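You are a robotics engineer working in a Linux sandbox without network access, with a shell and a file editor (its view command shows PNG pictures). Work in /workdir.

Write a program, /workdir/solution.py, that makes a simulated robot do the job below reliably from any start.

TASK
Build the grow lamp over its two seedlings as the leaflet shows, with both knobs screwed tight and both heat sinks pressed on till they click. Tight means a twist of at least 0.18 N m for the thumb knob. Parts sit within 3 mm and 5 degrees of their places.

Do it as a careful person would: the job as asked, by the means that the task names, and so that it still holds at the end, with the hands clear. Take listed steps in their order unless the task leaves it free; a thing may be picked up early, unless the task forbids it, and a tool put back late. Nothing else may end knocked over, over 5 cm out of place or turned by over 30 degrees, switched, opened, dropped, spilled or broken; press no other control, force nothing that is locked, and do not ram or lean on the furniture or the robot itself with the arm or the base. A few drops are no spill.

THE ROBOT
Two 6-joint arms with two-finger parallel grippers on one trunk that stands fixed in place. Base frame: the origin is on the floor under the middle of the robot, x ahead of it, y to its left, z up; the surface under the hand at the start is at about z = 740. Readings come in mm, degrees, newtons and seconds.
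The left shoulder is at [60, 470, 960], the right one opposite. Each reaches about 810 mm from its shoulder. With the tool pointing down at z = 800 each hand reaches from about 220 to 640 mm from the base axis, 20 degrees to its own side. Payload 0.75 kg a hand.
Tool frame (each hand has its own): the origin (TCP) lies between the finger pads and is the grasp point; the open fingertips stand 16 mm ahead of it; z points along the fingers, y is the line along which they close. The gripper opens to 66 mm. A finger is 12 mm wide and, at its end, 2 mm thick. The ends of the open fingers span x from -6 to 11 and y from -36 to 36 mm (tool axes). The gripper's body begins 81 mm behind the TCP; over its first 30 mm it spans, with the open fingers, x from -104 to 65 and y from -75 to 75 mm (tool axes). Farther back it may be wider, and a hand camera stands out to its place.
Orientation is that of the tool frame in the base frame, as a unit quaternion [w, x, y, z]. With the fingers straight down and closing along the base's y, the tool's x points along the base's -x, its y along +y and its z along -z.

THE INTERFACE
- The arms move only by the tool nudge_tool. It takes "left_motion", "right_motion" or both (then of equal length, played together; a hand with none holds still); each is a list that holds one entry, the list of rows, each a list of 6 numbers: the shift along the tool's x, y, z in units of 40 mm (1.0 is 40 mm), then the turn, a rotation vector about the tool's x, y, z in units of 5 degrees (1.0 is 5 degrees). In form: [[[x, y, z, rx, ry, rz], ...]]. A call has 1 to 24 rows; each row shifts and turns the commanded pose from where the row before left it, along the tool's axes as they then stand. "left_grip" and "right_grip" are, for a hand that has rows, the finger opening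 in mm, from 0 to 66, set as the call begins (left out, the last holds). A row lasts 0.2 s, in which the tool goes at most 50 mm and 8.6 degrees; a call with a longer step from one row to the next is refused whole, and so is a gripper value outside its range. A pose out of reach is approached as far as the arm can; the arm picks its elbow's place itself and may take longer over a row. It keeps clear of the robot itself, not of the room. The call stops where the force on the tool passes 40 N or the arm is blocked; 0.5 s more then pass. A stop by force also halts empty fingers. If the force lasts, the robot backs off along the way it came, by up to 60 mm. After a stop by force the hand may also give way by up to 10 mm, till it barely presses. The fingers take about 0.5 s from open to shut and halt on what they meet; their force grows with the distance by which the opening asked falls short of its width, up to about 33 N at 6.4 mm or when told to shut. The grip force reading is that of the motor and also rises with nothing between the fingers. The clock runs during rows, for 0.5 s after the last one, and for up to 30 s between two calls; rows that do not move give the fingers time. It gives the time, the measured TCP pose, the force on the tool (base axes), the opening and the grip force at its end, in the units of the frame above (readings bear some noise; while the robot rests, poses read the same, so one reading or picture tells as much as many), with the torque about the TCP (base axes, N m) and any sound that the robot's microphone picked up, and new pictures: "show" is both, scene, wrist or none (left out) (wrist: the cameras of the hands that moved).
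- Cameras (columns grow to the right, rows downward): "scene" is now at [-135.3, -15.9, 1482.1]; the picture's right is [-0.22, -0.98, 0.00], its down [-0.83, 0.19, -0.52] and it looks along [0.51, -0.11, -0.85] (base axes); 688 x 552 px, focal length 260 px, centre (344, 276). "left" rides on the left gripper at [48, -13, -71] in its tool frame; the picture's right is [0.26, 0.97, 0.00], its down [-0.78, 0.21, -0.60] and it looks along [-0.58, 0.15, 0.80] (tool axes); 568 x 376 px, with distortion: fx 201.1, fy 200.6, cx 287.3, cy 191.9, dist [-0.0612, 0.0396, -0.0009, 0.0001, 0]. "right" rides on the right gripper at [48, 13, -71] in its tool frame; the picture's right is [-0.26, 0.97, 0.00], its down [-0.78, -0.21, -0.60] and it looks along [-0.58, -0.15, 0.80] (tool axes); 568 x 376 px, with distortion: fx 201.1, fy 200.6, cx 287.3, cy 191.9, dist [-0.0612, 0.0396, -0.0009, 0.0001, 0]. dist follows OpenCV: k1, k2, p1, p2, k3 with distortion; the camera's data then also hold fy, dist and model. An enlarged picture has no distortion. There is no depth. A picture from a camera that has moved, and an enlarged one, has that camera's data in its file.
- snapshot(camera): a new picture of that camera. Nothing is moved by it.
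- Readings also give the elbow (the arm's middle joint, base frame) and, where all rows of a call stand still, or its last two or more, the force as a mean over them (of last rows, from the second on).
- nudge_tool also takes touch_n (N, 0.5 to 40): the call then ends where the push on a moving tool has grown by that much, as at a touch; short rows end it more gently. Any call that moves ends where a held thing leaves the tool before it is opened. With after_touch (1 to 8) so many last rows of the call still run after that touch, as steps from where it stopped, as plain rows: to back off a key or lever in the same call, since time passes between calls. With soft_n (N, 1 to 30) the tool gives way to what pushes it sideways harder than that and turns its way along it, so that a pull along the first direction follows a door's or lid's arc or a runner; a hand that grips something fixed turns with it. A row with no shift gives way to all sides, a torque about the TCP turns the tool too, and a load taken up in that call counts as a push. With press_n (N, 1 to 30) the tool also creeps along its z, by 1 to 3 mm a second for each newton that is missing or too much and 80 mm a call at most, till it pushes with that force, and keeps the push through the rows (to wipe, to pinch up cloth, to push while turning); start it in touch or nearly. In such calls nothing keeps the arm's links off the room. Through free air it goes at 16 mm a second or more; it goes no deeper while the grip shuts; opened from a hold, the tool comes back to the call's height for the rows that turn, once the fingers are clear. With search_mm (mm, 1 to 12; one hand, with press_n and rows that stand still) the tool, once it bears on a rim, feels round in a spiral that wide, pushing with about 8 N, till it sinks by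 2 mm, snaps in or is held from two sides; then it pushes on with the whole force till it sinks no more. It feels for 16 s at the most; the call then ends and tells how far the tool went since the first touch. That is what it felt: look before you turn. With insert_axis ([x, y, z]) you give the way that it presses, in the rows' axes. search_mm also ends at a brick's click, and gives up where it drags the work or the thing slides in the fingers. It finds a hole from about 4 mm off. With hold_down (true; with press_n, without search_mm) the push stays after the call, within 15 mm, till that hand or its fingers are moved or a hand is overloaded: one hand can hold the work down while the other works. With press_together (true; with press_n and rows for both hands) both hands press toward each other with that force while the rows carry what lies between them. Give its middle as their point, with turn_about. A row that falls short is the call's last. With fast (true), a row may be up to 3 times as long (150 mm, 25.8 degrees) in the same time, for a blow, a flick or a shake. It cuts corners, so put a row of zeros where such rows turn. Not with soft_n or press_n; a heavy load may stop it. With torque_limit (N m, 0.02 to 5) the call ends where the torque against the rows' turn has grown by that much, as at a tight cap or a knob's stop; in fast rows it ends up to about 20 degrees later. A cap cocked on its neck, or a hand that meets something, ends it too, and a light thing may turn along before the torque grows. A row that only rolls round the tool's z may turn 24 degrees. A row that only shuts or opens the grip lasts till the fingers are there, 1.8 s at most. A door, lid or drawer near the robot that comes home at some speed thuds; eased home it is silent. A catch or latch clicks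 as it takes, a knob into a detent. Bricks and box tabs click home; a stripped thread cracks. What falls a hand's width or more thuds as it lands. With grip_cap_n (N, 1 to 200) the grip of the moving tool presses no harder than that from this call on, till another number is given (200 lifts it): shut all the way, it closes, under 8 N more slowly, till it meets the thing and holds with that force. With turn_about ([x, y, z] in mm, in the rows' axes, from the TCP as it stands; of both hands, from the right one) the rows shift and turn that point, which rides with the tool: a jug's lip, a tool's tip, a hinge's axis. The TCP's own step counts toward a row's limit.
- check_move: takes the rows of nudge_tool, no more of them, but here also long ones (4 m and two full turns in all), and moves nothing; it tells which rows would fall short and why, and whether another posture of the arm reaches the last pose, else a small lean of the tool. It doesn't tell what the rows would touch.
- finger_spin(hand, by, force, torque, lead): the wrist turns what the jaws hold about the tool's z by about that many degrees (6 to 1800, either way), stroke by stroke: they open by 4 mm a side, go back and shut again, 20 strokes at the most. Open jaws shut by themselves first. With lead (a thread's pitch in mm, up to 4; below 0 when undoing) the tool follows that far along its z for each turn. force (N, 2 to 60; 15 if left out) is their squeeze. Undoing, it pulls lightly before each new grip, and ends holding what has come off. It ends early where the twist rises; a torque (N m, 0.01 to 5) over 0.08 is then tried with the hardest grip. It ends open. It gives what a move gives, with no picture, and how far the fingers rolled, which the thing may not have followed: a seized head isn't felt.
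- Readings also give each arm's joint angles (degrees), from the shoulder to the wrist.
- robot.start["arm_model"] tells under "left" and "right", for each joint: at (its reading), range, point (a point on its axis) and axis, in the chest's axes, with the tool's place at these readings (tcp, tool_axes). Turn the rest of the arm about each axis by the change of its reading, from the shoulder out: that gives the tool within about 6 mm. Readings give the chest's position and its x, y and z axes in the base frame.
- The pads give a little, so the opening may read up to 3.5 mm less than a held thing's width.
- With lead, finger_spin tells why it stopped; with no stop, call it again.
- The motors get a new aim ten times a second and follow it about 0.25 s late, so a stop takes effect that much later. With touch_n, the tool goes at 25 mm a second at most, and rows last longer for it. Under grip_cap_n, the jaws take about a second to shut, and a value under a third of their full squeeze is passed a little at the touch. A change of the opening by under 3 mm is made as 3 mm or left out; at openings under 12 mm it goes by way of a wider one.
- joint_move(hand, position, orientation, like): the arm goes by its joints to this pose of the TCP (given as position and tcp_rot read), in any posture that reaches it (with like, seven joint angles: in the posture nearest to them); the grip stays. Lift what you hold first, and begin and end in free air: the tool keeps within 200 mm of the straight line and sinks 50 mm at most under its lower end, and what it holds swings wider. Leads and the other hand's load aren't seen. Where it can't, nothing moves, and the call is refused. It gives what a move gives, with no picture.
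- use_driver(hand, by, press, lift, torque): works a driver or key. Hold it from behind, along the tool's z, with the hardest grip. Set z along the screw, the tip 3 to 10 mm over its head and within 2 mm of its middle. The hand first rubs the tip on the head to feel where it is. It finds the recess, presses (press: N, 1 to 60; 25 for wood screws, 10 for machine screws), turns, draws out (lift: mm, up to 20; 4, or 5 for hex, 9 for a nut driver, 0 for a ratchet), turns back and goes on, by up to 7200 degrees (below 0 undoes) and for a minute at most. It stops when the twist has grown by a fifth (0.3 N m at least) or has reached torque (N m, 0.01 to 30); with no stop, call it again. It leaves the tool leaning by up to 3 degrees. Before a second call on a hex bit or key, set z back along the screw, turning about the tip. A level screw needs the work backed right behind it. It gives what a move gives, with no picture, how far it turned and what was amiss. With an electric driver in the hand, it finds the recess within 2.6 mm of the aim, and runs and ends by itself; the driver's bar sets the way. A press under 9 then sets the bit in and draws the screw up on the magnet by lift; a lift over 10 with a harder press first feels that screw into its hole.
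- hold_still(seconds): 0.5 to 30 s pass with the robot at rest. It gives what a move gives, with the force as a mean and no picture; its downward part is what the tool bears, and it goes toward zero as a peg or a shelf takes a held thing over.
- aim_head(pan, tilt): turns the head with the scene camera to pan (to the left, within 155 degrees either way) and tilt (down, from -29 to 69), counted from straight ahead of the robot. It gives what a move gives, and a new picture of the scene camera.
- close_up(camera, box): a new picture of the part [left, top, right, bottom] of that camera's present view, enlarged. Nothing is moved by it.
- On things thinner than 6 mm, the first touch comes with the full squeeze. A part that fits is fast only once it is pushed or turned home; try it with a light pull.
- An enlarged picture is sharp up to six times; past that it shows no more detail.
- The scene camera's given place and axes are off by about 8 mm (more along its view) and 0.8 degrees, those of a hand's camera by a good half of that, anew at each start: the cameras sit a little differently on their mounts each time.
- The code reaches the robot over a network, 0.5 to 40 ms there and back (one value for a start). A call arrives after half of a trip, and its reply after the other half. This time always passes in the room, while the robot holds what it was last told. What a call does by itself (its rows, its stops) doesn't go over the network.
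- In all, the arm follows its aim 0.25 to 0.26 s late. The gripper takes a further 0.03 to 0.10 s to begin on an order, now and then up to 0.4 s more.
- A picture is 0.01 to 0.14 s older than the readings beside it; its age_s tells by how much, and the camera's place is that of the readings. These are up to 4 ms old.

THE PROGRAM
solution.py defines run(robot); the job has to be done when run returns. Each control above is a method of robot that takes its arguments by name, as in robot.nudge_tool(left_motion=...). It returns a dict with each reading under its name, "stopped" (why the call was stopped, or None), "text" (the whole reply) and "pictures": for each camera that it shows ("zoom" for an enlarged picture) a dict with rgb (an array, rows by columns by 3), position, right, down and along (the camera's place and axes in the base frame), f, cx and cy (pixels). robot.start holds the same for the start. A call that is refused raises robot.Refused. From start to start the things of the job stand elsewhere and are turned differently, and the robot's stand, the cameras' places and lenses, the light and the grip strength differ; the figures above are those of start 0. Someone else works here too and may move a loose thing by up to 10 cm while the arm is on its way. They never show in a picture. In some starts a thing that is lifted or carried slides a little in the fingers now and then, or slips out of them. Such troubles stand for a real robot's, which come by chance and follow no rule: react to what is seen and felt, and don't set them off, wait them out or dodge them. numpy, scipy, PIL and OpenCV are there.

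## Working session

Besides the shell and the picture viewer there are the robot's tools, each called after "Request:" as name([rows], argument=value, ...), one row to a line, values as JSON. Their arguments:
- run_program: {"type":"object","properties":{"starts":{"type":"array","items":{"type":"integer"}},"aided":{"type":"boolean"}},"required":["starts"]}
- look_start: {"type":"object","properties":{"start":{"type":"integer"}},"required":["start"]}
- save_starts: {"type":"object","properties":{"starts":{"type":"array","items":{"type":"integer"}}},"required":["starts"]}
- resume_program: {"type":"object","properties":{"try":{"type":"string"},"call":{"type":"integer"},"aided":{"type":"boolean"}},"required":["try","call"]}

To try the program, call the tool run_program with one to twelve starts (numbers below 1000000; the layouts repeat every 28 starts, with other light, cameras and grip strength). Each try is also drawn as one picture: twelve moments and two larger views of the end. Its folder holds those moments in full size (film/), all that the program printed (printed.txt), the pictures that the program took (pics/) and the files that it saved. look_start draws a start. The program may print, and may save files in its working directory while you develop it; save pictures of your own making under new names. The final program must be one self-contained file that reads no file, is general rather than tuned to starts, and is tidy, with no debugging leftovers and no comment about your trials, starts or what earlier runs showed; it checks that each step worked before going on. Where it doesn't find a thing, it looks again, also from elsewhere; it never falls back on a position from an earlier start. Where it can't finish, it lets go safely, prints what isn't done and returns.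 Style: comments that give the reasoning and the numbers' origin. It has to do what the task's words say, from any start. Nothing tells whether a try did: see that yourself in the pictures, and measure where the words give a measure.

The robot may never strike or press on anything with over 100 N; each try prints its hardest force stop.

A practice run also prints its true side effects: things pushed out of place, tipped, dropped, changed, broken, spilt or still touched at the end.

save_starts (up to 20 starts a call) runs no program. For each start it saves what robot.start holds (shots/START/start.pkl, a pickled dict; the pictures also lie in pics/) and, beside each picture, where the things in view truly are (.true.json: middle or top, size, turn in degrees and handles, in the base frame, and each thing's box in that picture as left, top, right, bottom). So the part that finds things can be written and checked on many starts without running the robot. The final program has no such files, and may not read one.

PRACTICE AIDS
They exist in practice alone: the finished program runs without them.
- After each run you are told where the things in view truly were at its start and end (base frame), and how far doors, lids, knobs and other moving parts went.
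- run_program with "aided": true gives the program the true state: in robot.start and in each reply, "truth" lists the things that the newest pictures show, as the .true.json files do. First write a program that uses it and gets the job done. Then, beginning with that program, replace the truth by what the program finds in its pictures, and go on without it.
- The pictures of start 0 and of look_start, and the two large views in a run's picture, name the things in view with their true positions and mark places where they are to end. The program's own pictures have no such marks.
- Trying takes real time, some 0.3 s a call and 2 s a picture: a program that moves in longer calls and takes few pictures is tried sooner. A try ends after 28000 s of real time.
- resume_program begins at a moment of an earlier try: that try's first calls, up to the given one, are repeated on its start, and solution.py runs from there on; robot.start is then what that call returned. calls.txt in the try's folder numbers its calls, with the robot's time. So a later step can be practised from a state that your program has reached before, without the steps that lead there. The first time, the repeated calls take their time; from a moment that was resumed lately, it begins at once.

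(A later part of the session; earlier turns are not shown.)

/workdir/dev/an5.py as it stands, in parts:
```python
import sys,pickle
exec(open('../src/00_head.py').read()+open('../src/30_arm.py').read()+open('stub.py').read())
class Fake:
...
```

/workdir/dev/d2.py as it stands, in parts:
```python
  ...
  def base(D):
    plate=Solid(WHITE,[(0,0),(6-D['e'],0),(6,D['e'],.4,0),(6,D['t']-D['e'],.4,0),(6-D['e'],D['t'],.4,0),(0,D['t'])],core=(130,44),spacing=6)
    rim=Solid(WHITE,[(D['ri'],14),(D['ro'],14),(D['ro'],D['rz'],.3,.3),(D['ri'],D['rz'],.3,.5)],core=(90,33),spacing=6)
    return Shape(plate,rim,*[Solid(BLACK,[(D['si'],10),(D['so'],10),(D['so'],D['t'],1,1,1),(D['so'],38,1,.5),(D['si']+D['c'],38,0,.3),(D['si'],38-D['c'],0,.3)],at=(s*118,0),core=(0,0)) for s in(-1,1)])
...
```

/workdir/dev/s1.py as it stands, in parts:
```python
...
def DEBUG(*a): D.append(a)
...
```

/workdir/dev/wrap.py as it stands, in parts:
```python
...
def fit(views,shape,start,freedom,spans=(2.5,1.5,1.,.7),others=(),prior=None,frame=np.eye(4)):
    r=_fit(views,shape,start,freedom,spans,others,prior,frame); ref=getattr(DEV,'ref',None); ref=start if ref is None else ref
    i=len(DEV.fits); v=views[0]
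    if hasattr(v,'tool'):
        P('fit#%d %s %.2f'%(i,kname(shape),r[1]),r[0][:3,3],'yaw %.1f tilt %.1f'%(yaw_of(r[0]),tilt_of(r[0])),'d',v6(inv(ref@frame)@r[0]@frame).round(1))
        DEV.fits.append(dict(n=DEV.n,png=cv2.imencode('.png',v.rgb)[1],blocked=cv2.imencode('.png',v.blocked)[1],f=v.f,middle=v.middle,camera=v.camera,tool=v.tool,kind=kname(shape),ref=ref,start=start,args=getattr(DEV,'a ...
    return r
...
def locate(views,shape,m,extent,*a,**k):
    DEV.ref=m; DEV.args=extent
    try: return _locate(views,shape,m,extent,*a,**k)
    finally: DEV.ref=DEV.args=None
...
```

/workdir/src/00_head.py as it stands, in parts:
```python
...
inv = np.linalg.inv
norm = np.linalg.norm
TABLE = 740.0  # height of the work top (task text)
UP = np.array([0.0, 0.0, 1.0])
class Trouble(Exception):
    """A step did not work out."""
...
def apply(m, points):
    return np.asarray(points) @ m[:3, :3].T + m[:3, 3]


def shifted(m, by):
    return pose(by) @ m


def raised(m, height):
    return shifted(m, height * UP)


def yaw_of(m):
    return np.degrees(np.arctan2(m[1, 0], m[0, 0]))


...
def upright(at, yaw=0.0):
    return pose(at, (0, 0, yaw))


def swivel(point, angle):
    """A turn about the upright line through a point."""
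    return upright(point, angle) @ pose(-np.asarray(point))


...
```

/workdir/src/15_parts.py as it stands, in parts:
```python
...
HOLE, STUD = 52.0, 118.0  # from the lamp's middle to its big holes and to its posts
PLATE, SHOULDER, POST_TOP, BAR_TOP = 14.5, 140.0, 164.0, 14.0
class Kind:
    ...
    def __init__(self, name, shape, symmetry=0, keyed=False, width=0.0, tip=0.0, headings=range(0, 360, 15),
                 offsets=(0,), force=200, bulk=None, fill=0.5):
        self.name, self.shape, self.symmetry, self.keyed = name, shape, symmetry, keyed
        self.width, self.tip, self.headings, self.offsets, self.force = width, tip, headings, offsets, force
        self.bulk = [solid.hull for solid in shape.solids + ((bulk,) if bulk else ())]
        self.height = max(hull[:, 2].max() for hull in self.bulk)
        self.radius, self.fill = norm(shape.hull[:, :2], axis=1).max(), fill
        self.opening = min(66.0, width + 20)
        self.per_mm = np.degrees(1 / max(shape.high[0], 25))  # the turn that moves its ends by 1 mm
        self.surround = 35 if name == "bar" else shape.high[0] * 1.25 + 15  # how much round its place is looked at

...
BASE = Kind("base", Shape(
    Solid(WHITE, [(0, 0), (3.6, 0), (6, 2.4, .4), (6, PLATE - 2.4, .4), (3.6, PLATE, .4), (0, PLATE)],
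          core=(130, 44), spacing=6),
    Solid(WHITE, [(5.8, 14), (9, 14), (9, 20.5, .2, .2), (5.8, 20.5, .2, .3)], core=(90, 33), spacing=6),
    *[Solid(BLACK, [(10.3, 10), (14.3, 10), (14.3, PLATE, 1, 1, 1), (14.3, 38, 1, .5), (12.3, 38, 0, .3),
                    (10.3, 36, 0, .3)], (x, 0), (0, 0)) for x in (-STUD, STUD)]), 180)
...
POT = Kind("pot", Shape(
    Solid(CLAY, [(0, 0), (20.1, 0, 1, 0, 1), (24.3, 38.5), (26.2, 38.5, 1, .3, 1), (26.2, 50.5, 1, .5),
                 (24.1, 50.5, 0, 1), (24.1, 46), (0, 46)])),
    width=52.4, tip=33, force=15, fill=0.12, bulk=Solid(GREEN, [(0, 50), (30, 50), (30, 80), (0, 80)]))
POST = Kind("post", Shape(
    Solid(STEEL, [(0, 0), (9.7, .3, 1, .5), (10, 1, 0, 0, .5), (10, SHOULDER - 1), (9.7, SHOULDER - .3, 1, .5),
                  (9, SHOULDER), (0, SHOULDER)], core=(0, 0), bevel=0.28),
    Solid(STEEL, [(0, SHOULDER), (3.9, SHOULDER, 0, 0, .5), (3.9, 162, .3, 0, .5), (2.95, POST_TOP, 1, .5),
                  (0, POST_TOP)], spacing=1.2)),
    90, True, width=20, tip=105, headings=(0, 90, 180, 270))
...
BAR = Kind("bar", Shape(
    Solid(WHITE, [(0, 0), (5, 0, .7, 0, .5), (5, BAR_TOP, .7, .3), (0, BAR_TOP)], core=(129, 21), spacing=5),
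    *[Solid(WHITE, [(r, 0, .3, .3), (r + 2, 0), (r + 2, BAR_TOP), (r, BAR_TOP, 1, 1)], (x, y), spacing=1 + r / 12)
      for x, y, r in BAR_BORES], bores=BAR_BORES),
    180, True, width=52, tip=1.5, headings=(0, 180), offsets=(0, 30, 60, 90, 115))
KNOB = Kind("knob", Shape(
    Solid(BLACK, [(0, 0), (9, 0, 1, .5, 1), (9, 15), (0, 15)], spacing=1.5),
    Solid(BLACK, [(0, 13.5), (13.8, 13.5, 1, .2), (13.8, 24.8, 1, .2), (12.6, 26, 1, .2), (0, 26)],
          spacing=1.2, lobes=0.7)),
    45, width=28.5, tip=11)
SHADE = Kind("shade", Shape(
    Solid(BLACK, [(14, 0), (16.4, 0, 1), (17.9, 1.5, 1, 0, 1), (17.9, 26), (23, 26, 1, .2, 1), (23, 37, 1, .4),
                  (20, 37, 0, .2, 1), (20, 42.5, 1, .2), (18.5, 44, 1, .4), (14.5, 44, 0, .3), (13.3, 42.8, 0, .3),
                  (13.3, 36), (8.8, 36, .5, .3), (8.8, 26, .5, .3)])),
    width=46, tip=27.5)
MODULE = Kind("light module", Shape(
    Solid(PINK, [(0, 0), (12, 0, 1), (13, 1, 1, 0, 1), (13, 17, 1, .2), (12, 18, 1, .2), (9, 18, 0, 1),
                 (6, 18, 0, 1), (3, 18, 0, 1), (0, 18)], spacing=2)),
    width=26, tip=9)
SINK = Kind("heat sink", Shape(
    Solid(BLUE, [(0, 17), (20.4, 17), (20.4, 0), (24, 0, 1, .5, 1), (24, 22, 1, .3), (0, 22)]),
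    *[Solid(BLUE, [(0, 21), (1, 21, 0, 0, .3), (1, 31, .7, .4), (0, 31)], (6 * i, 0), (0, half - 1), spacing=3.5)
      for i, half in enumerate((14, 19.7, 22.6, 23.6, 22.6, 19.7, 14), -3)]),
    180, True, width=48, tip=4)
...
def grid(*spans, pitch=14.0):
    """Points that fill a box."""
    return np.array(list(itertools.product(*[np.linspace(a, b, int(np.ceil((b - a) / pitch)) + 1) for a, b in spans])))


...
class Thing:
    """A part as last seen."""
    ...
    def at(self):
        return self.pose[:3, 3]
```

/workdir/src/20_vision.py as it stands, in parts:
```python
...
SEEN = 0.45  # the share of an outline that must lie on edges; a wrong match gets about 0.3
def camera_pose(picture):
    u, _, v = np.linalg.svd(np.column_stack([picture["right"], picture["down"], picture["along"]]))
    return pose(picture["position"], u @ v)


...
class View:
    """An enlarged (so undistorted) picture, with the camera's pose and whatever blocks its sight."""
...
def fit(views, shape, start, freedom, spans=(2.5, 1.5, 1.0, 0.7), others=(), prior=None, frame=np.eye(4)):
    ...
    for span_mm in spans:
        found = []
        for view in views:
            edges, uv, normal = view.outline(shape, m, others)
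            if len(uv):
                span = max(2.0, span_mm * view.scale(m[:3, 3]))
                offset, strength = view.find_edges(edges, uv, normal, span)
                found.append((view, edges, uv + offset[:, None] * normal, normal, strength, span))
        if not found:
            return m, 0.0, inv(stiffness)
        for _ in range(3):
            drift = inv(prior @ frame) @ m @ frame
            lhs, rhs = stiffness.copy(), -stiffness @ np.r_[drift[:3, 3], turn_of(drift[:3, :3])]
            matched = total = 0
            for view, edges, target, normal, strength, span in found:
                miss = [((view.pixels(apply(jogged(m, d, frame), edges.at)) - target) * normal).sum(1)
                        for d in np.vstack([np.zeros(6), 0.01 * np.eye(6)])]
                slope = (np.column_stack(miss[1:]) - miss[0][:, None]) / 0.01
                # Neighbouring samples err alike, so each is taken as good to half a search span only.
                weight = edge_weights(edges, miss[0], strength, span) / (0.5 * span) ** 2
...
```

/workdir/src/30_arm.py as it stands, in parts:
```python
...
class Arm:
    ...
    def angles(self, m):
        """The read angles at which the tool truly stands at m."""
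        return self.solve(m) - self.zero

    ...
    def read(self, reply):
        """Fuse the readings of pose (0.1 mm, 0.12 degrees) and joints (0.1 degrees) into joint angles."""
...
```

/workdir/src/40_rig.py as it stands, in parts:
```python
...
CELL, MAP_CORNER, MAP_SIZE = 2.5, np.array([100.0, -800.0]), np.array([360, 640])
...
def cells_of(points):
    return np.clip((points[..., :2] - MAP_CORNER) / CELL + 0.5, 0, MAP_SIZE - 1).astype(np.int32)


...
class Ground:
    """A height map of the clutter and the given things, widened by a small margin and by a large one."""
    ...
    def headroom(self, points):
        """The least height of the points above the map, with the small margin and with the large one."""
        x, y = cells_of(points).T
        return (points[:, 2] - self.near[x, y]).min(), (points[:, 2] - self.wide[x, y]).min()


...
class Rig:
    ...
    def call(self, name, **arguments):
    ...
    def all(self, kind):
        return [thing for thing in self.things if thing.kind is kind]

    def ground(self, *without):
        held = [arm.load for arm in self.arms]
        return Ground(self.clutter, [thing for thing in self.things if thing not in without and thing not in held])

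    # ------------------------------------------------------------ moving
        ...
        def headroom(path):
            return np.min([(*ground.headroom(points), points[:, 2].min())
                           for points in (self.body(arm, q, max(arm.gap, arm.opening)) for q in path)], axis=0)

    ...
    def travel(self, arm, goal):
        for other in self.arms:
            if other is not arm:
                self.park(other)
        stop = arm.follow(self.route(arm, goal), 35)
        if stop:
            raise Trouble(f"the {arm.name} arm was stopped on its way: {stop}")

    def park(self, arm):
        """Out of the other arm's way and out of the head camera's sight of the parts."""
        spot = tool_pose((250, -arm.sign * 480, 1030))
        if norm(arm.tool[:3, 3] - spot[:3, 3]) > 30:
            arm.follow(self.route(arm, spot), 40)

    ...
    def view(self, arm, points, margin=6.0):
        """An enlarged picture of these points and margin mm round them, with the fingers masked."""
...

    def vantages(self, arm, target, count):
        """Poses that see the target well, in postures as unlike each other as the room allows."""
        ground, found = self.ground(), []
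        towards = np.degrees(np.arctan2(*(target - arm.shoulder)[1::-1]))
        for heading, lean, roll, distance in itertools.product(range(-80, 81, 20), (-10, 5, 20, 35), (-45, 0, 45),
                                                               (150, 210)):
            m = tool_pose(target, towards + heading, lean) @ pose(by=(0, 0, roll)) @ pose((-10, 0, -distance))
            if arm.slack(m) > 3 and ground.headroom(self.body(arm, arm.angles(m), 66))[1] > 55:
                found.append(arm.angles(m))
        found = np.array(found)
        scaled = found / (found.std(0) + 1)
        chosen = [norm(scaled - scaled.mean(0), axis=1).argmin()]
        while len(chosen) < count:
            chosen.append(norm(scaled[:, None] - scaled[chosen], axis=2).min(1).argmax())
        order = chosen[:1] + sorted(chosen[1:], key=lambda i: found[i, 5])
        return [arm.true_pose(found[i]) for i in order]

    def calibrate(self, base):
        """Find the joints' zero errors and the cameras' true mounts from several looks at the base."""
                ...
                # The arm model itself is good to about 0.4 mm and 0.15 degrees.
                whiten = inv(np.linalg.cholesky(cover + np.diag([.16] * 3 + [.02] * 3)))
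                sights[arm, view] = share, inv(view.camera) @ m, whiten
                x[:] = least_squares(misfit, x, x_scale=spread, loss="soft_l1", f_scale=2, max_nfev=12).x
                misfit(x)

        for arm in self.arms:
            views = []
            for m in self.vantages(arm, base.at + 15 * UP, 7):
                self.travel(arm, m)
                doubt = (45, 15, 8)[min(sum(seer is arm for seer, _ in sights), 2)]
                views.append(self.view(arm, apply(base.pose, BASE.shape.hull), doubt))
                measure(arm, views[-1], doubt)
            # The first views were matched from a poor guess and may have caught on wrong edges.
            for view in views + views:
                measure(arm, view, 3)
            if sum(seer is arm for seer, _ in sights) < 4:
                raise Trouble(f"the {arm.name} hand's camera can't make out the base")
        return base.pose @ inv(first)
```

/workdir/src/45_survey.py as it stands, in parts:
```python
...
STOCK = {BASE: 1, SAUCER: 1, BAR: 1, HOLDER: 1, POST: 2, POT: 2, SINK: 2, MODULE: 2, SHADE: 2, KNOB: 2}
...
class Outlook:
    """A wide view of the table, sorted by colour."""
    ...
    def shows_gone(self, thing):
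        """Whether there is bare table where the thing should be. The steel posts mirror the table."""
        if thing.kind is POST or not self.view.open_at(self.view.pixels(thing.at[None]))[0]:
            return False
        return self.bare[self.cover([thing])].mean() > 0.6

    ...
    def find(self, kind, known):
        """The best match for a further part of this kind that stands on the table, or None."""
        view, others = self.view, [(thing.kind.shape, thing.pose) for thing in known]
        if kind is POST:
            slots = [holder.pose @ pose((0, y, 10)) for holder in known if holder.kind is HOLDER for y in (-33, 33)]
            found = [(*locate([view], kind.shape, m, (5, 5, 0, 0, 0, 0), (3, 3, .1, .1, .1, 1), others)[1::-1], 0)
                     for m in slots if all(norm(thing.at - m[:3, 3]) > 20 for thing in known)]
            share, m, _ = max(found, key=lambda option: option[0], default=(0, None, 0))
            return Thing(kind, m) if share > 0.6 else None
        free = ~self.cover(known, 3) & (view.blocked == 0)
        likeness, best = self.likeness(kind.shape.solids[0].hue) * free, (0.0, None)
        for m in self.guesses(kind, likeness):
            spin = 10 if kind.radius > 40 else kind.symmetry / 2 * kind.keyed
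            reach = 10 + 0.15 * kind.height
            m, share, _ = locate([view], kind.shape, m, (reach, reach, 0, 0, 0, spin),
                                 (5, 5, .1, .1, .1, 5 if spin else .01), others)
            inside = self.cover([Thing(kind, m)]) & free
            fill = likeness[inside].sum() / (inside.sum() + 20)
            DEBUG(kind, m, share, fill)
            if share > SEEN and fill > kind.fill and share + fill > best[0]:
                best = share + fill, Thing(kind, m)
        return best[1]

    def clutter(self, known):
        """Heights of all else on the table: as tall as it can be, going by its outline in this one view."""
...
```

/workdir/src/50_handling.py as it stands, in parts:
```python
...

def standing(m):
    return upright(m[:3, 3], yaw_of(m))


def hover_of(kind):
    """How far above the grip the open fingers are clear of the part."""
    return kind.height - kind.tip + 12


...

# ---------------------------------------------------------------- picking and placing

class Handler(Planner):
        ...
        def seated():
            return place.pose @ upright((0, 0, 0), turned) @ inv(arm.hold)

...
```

```bash
cd /workdir; cp -r src dev/src_v1; python3 - <<'E'
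s=open('src/45_survey.py').read()
s=s.replace("            DEBUG(kind, m, share, fill)\n","")
s=s.replace("""                best = share + fill, Thing(kind, m)
""","""                best = share + fill, Thing(kind, m)
            if best[0] > 0.7 + kind.fill and share > 0.7:
                break
""")
s=s.replace("""            found = [(*locate([view], kind.shape, m, (5, 5, 0, 0, 0, 0), (3, 3, .1, .1, .1, 1), others)[1::-1], 0)
                     for m in slots if all(norm(thing.at - m[:3, 3]) > 20 for thing in known)]
            share, m, _ = max(found, key=lambda option: option[0], default=(0, None, 0))
            return Thing(kind, m) if share > 0.6 else None
""","""            found = [locate([view], kind.shape, m, (5, 5, 0, 0, 0, 0), (3, 3, .1, .1, .1, 1), others)
                     for m in slots if all(norm(thing.at - m[:3, 3]) > 20 for thing in known)]
            return next((Thing(kind, m) for m, share, _ in found if share > 0.55), None)
""")
s=s.replace("if share > SEEN and fill > kind.fill","if share > SEEN + 0.1 and fill > kind.fill")
s+='''

class Surveyor(Rig):
    """Keeps track of where the parts stand."""

    head_error = np.eye(4)

    def overview(self):
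        """The head camera's view of the work area, pieced together from six pictures enlarged four times."""
        for arm in self.arms:
            self.park(arm)
        wide = self.call("aim_head", pan=0, tilt=48)["pictures"]["scene"]
        h, w = (length / 4 for length in wide["rgb"].shape[:2])
        tiles = [[self.call("close_up", camera="scene", box=[w * x, h * y, w * (x + 1), h * (y + 1)])["pictures"]["zoom"]
                  for x in (0.5, 1.5, 2.5)] for y in (1, 2)]
        whole = dict(tiles[0][0], rgb=np.vstack([np.hstack([tile["rgb"] for tile in row]) for row in tiles]))
        return Outlook(View(whole, self.head_error @ camera_pose(whole)))

    def missing(self):
        return [kind for kind, count in STOCK.items() if len(self.all(kind)) < count]

    def take_stock(self, outlook):
        """Drop the loose things that have left their spots, and look for those that are missing."""
        self.things = [thing for thing in self.things if thing.fitted or not outlook.shows_gone(thing)]
        for kind in self.missing():
            while kind in self.missing() and (thing := outlook.find(kind, self.things)):
                self.things.append(thing)

    def survey(self, near=None):
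        """Find all the parts: with the head's camera, then with the hands' from above, beginning near that point."""
        head = self.overview()
        self.take_stock(head)
        x, y, _ = self.base.at
        near = (x + 150, y + 280, TABLE) if near is None else near  # the posts hide what stands behind them
        targets = grid((x - 110, x + 130), (y - 270, y + 270), (TABLE, TABLE), pitch=270)
        for target in sorted(targets, key=lambda target: norm(target - near)):
            for arm in sorted(self.arms, key=lambda arm: norm(arm.shoulder - target)):
                for m in self.vantages(arm, target, 1, (260, 320)) if self.missing() else ():
                    self.travel(arm, m)
                    self.take_stock(Outlook(self.view(arm, target + grid((-150, 150), (-170, 170), (0, 0), pitch=170))))
        return head

    def prepare(self):
        """Find the base, calibrate the hands' cameras and the head's on it, then find all the rest."""
        for _ in range(3):
            head, self.things = self.overview(), []
            self.take_stock(head)
            if self.all(BASE):
                break
        else:
            raise Trouble("the base is not seen")
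        self.base, self.clutter = self.all(BASE)[0], head.clutter(self.things)
        self.base.fitted = True
        # The base's size in the picture also tells how far off the camera is along its view.
        seen = fit([head.view], BASE.shape, self.base.pose, (30, 30, 30, .3, .3, 3), (4, 3, 2, 2))[0]
        self.calibrate(self.base)
        self.head_error = self.base.pose @ inv(standing(seen))
        for thing in self.things:
            thing.pose = thing.pose if thing is self.base else self.replotted(head.view, thing)
        head = self.survey()
        self.table, self.clutter = head.table, head.clutter(self.things)

    def replotted(self, view, thing):
        """The pose of a thing that the head saw before its camera's error was known."""
        eye, m = apply(self.head_error, view.camera[:3, 3]), self.head_error @ thing.pose
        return shifted(m, (m[:3, 3] - eye) * (thing.at[2] - m[2, 3]) / (m[2, 3] - eye[2]))
'''
open('src/45_survey.py','w').write(s)

s=open('src/00_head.py').read()
s=s.replace('''def swivel(''','''def standing(m):
    return upright(m[:3, 3], yaw_of(m))


def swivel(''')
open('src/00_head.py','w').write(s)

s=open('src/40_rig.py').read()
s=s.replace("def vantages(self, arm, target, count):","def vantages(self, arm, target, count, distances):").replace("(150, 210)):","distances):")
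s=s.replace("""        found = np.array(found)
""","""        if not found:
            return []
        found = np.array(found)
""")
s=s.replace("self.vantages(arm, base.at + 15 * UP, 7)","self.vantages(arm, base.at + 15 * UP, 7, (150, 210))")
s=s.replace("        return base.pose @ inv(first)\n","")
s=s.replace("""    def ground(self, *without):
        held = [arm.load for arm in self.arms]
        return Ground(self.clutter, [thing for thing in self.things if thing not in without and thing not in held])
""","""    def loose(self, *kinds):
        return [thing for thing in self.things if thing.kind in kinds and not thing.fitted]

    def ground(self, *without, coming=()):
        without += tuple(arm.load for arm in self.arms)
        return Ground(self.clutter, [thing for thing in self.things if thing not in without] + list(coming))
""")
open('src/40_rig.py','w').write(s)

s=open('src/15_parts.py').read()
s=s.replace("""        self.opening = min(66.0, width + 20)
""","""        self.opening = min(66.0, width + 20)
        self.hover = self.height - tip + 12  # how far above the grip the open fingers are clear of it
""")
open('src/15_parts.py','w').write(s)

s=open('src/50_handling.py').read()
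h=s[s.index("# ---------------------------------------------------------------- picking and placing"):]
h=h.replace("hover_of(kind)","kind.hover")
open('src/55_handling.py','w').write("\n\n"+h)
E
rm src/50_handling.py; cat > src/50_plan.py <<'E'


# ---------------------------------------------------------------- planning grips

LEANS = range(0, 50, 5)  # beyond 45 degrees the hand's camera meets the table
SMALL = (POST, POT, KNOB, SHADE, MODULE, SINK)


class Place:
    """Where a part goes: a point in the frame of the thing that carries it (none: a spot on the table).

    depth is how far the part travels from first meeting its carrier till it is seated. It is turned
    like its carrier, or like the thing given as guide.
    """

    def __init__(self, carrier, at, depth=0.0, yaw=0.0, guide=None):
        self.carrier, self.at, self.depth, self.yaw = carrier, np.array(at, float), depth, yaw
        self.marks = [mark for mark in (carrier, guide) if mark]

    @property
    def pose(self):
        if not self.carrier:
            return upright(self.at, self.yaw)
        return upright(apply(self.carrier.pose, self.at), yaw_of(self.marks[-1].pose))

    def focus(self, mark):
        """The point of that mark that matters for this place."""
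        return raised(self.pose, self.depth)[:3, 3]


class Studs(Place):
    """The bar's place, given by the tips of the two studs."""

    def __init__(self, posts):
        super().__init__(posts[0], (0, 0, 0), POST_TOP - SHOULDER)
        self.marks = posts

    @property
    def pose(self):
        a, b = (self.focus(post) for post in self.marks)
        return upright((a + b) / 2 - self.depth * UP, np.degrees(np.arctan2(*(a - b)[1::-1])))

    def focus(self, mark):
        return apply(mark.pose, (0, 0, POST_TOP))


def cheapest(options):
    """The option with the least first entry, or one that costs infinitely much."""
    return min(options, key=lambda option: option[0], default=(np.inf,))


def in_way(points, thing):
    """Whether any of the points comes within a few millimetres of a small part."""
    near = norm(points[:, :2] - thing.at[:2], axis=1) < thing.kind.radius + 9
    return (points[near, 2] < thing.at[2] + thing.kind.height + 3).any()


class Planner(Surveyor):
    """Chooses arm and grip for each move of a part. Costs are in rough units of risk."""

    def strain(self, arm, tool, gap, ground, rise):
        """The cost of having the hand at this pose and rising from it; infinite if that can't be done."""
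        slack = arm.slack(tool)
        if slack < 0 or arm.slack(raised(tool, rise)) < 0:
            return np.inf
        q = arm.angles(tool)
        near, wide = ground.headroom(self.body(arm, q, gap, load=False))
        return 2 * (wide < 0) + max(0, 1 - slack / 12) + abs(q[5]) / 120 + abs(q[3]) / 40 if near > 0 else np.inf

    def grips(self, arm, kind, m, ground, rise=0, headings=None):
        """The cost of each grip (heading, lean, offset) that is possible on a part at m."""
        costs = {grip: grip[1] / 15 + grip[2] / 25
                 + self.strain(arm, standing(m) @ kind.grip(*grip), kind.opening, ground, max(rise, kind.hover))
                 for grip in itertools.product(headings or kind.headings, LEANS, kind.offsets)}
        return {grip: cost for grip, cost in costs.items() if cost < np.inf}

    def ease(self, kind, m, ground):
        """The cost of the best grip of either arm on a part at m."""
        return min([np.inf] + [cost for arm in self.arms for cost in self.grips(arm, kind, m, ground).values()])

    def strokes(self, arm, m, costs):
        """For a knob at m: how far each of these grips can be turned clockwise, in whole lobes."""
        spans = {}
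        for heading, lean, offset in costs:
            roll, span = arm.angles(standing(m) @ KNOB.grip(heading, lean))[5], 0
            while span < 270 and ((heading - span - 15) % 360, lean, offset) in costs:
                roll, before = arm.angles(standing(m) @ KNOB.grip(heading - span - 15, lean))[5], roll
                if abs(roll - before) > 90:
                    break
                span += 15
            spans[heading, lean, offset] = span // 45 * 45
        return spans

    def endings(self, arm, thing, place):
        """The cost of each grip with which the thing can be put in that place."""
        costs = self.grips(arm, thing.kind, place.pose, self.ground(thing), place.depth + 20)
        if thing.kind is KNOB:
            spans = self.strokes(arm, place.pose, costs)
            costs = {grip: 0.2 * costs[grip] + grip[1] / 4 + 500 / spans[grip] for grip in costs if spans[grip]}
        return costs

    @staticmethod
    def pair(kind, first, second):
        """The cheapest two grips that are the same on the part, up to its symmetry: cost, first, second."""
        best = {}
        for grip in sorted(second, key=second.get, reverse=True):
            best[grip[0] % kind.symmetry if kind.keyed else 0, *grip[1:]] = grip
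        pairs = [(grip, best.get((grip[0] % kind.symmetry if kind.keyed else 0, *grip[1:]))) for grip in first]
        return min([(first[a] + second[b], a, b) for a, b in pairs if b], default=(np.inf, None, None))

    def lamp(self):
        """Stand-ins for the tall parts of the finished lamp: the two posts, then what they carry."""
        top = PLATE + SHOULDER
        parts = [(POST, -STUD, PLATE), (POST, STUD, PLATE), (BAR, 0, top)]
        parts += [(kind, side * x, top + z) for side in (-1, 1) for kind, x, z in ((KNOB, STUD, 14), (SINK, HOLE, 25))]
        return [Thing(kind, self.base.pose @ pose((x, 0, z))) for kind, x, z in parts]

    def spots(self, thing, taboo=np.zeros((0, 3))):
        """Bare spots for a part to wait on, clear of the taboo points; the middle, which both arms reach, first."""
        bare = self.table & (self.ground(thing).tops < TABLE + 1)
        bare[tuple(cells_of(taboo[taboo[:, 2] < TABLE + thing.kind.height + 15]).T)] = False
        points = grid((220, 560), (-380, 380), pitch=20)
        room = CELL * ndimage.distance_transform_edt(bare)[tuple(cells_of(points).T)] - thing.kind.radius
        found = []
        for i in np.argsort(np.abs(points[:, 1]) + points[:, 0] - 4 * np.minimum(room, 35)):
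            if room[i] > 15 and all(norm(points[i] - other) > 45 for other in found):
                found.append(points[i])
        return [(*point, TABLE) for point in found[:10]]

    def layovers(self, thing, starts, spots):
        """The ways to set the thing down on these spots: cost, arm, grip, spot, grip there; and the grips there."""
        kind, ground = thing.kind, self.ground(thing)
        for spot in spots:
            there = {arm: self.grips(arm, kind, pose(spot), ground, headings=range(0, 360, 15)) for arm in self.arms}
            for yaw in range(0, kind.symmetry if kind.keyed else 1, 15):
                turned = {arm: {((heading - yaw) % 360, *rest): cost for (heading, *rest), cost in there[arm].items()
                                if (heading - yaw) % 360 in kind.headings} for arm in self.arms}
                for arm in starts:
                    cost, a, b = self.pair(kind, starts[arm], turned[arm])
                    yield (cost, arm, a, Place(None, spot, yaw=yaw), b), turned

    def plan(self, thing, place):
        """The cheapest next move of the thing towards its place: cost, arm, grip, where to, grip there."""
        kind, ground = thing.kind, self.ground(thing)
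        starts = {arm: self.grips(arm, kind, thing.pose, ground) for arm in self.arms}
        ends = {arm: self.endings(arm, thing, place) for arm in self.arms}
        moves = [(cost, arm, a, place, b) for arm in self.arms for cost, a, b in [self.pair(kind, starts[arm], ends[arm])]]
        # Setting a part down on the way costs time and is one more chance for a slip.
        least = 6 + sum(min([np.inf] + [c for costs in side.values() for c in costs.values()]) for side in (starts, ends))
        if kind in SMALL and cheapest(moves)[0] > least + 2:
            for (cost, *move), there in self.layovers(thing, starts, self.spots(thing)):
                moves.append((cost + 6 + min(self.pair(kind, there[arm], ends[arm])[0] for arm in self.arms), *move))
        return cheapest(moves)

    def plan_aside(self, thing, starts, taboo=np.zeros((0, 3))):
        """The cheapest move of the thing to a spot from which it can be taken even when the lamp stands."""
        spots, later = self.spots(thing, taboo), self.ground(thing, coming=self.lamp())
        ease = {spot: self.ease(thing.kind, pose(spot), later) for spot in spots}
        return cheapest((cost + ease[tuple(spot.at)], arm, a, spot, b)
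                        for (cost, arm, a, spot, b), _ in self.layovers(thing, starts, spots))

    def drags(self, bar, ground):
        """Ways to pull the bar along with shut fingers in a big hole: cost, arm, tool poses, end pose, swept points."""
        rim = BAR.shape.solids[0].hull[::4]
        for arm, side in itertools.product(self.arms, (-1, 1)):
            hole = (side * HOLE, 0, 0)
            over = pose(apply(bar.pose, hole) + 2.5 * UP)
            hooks = sorted(((lean / 15 + self.strain(arm, over @ BAR.grip(heading, lean), 0, ground, BAR.hover), heading, lean)
                            for heading in range(0, 360, 15) for lean in LEANS))[:3]
            for (cost, heading, lean), way in itertools.product(hooks, np.radians(range(0, 360, 20))):
                step = 10 * np.array([np.cos(way), np.sin(way), 0])
                # The fingers cross the hole's play, about one step, before they bear on its wall.
                m, tools, swept = bar.pose, [shifted(over @ BAR.grip(heading, lean), i * step) for i in (0, 1)], []
                while cost < np.inf and len(tools) < 16 and step @ (arm.shoulder - m[:3, 3]) > 0:
                    # A rod that rubs on the table turns as if it had a radius of gyration of a third of its length.
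                    spin = np.cross(m[:3, :3] @ hole, step)[2] / (HOLE ** 2 + 88 ** 2)
                    m = shifted(swivel(apply(m, hole), np.degrees(spin)) @ m, step)
                    tools = tools + [shifted(tools[-1], step)]
                    if ground.headroom(apply(m, rim) + 2 * UP)[0] < 0 or self.strain(arm, tools[-1], 0, ground, BAR.hover) > 9:
                        break
                    swept = swept + [apply(m, rim), self.body(arm, arm.angles(tools[-1]), 0)]
                    if len(tools) % 2:
                        yield cost + len(tools) / 10, arm, tools, m, np.vstack(swept)

    def plan_room(self, thing, coming=(), gone=()):
        """How to get at a thing that no grip reaches: cost, parts to set aside, points to keep clear, drag.

        coming will stand there by the time that it is taken, and gone will be gone.
        """
        kind, movable = thing.kind, [other for other in self.loose(*SMALL) if other is not thing]
        then, options = self.ground(thing, *movable, coming=coming), []
        drags = self.drags(thing, self.ground(thing, *movable)) if kind is BAR and thing.at[2] < TABLE + 10 else ()
        for effort, puller, tools, m, swept in [(0, None, None, thing.pose, np.zeros((0, 3))), *drags]:
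            crossed = {other for other in movable if in_way(swept, other)}
            for arm in [puller] if puller else self.arms:
                for grip, cost in self.grips(arm, kind, m, then).items():
                    body = self.body(arm, arm.angles(standing(m) @ kind.grip(*grip)), kind.opening)
                    aside = crossed | {other for other in movable if other not in gone and in_way(body, other)}
                    if aside or puller:
                        options.append((effort + cost + 3 * len(aside), aside, np.vstack([swept, body]),
                                        puller and (puller, tools)))
        return cheapest(options)
E
cat src/55_handling.py | head -5
```

```text
# ---------------------------------------------------------------- picking and placing

class Handler(Planner):
```

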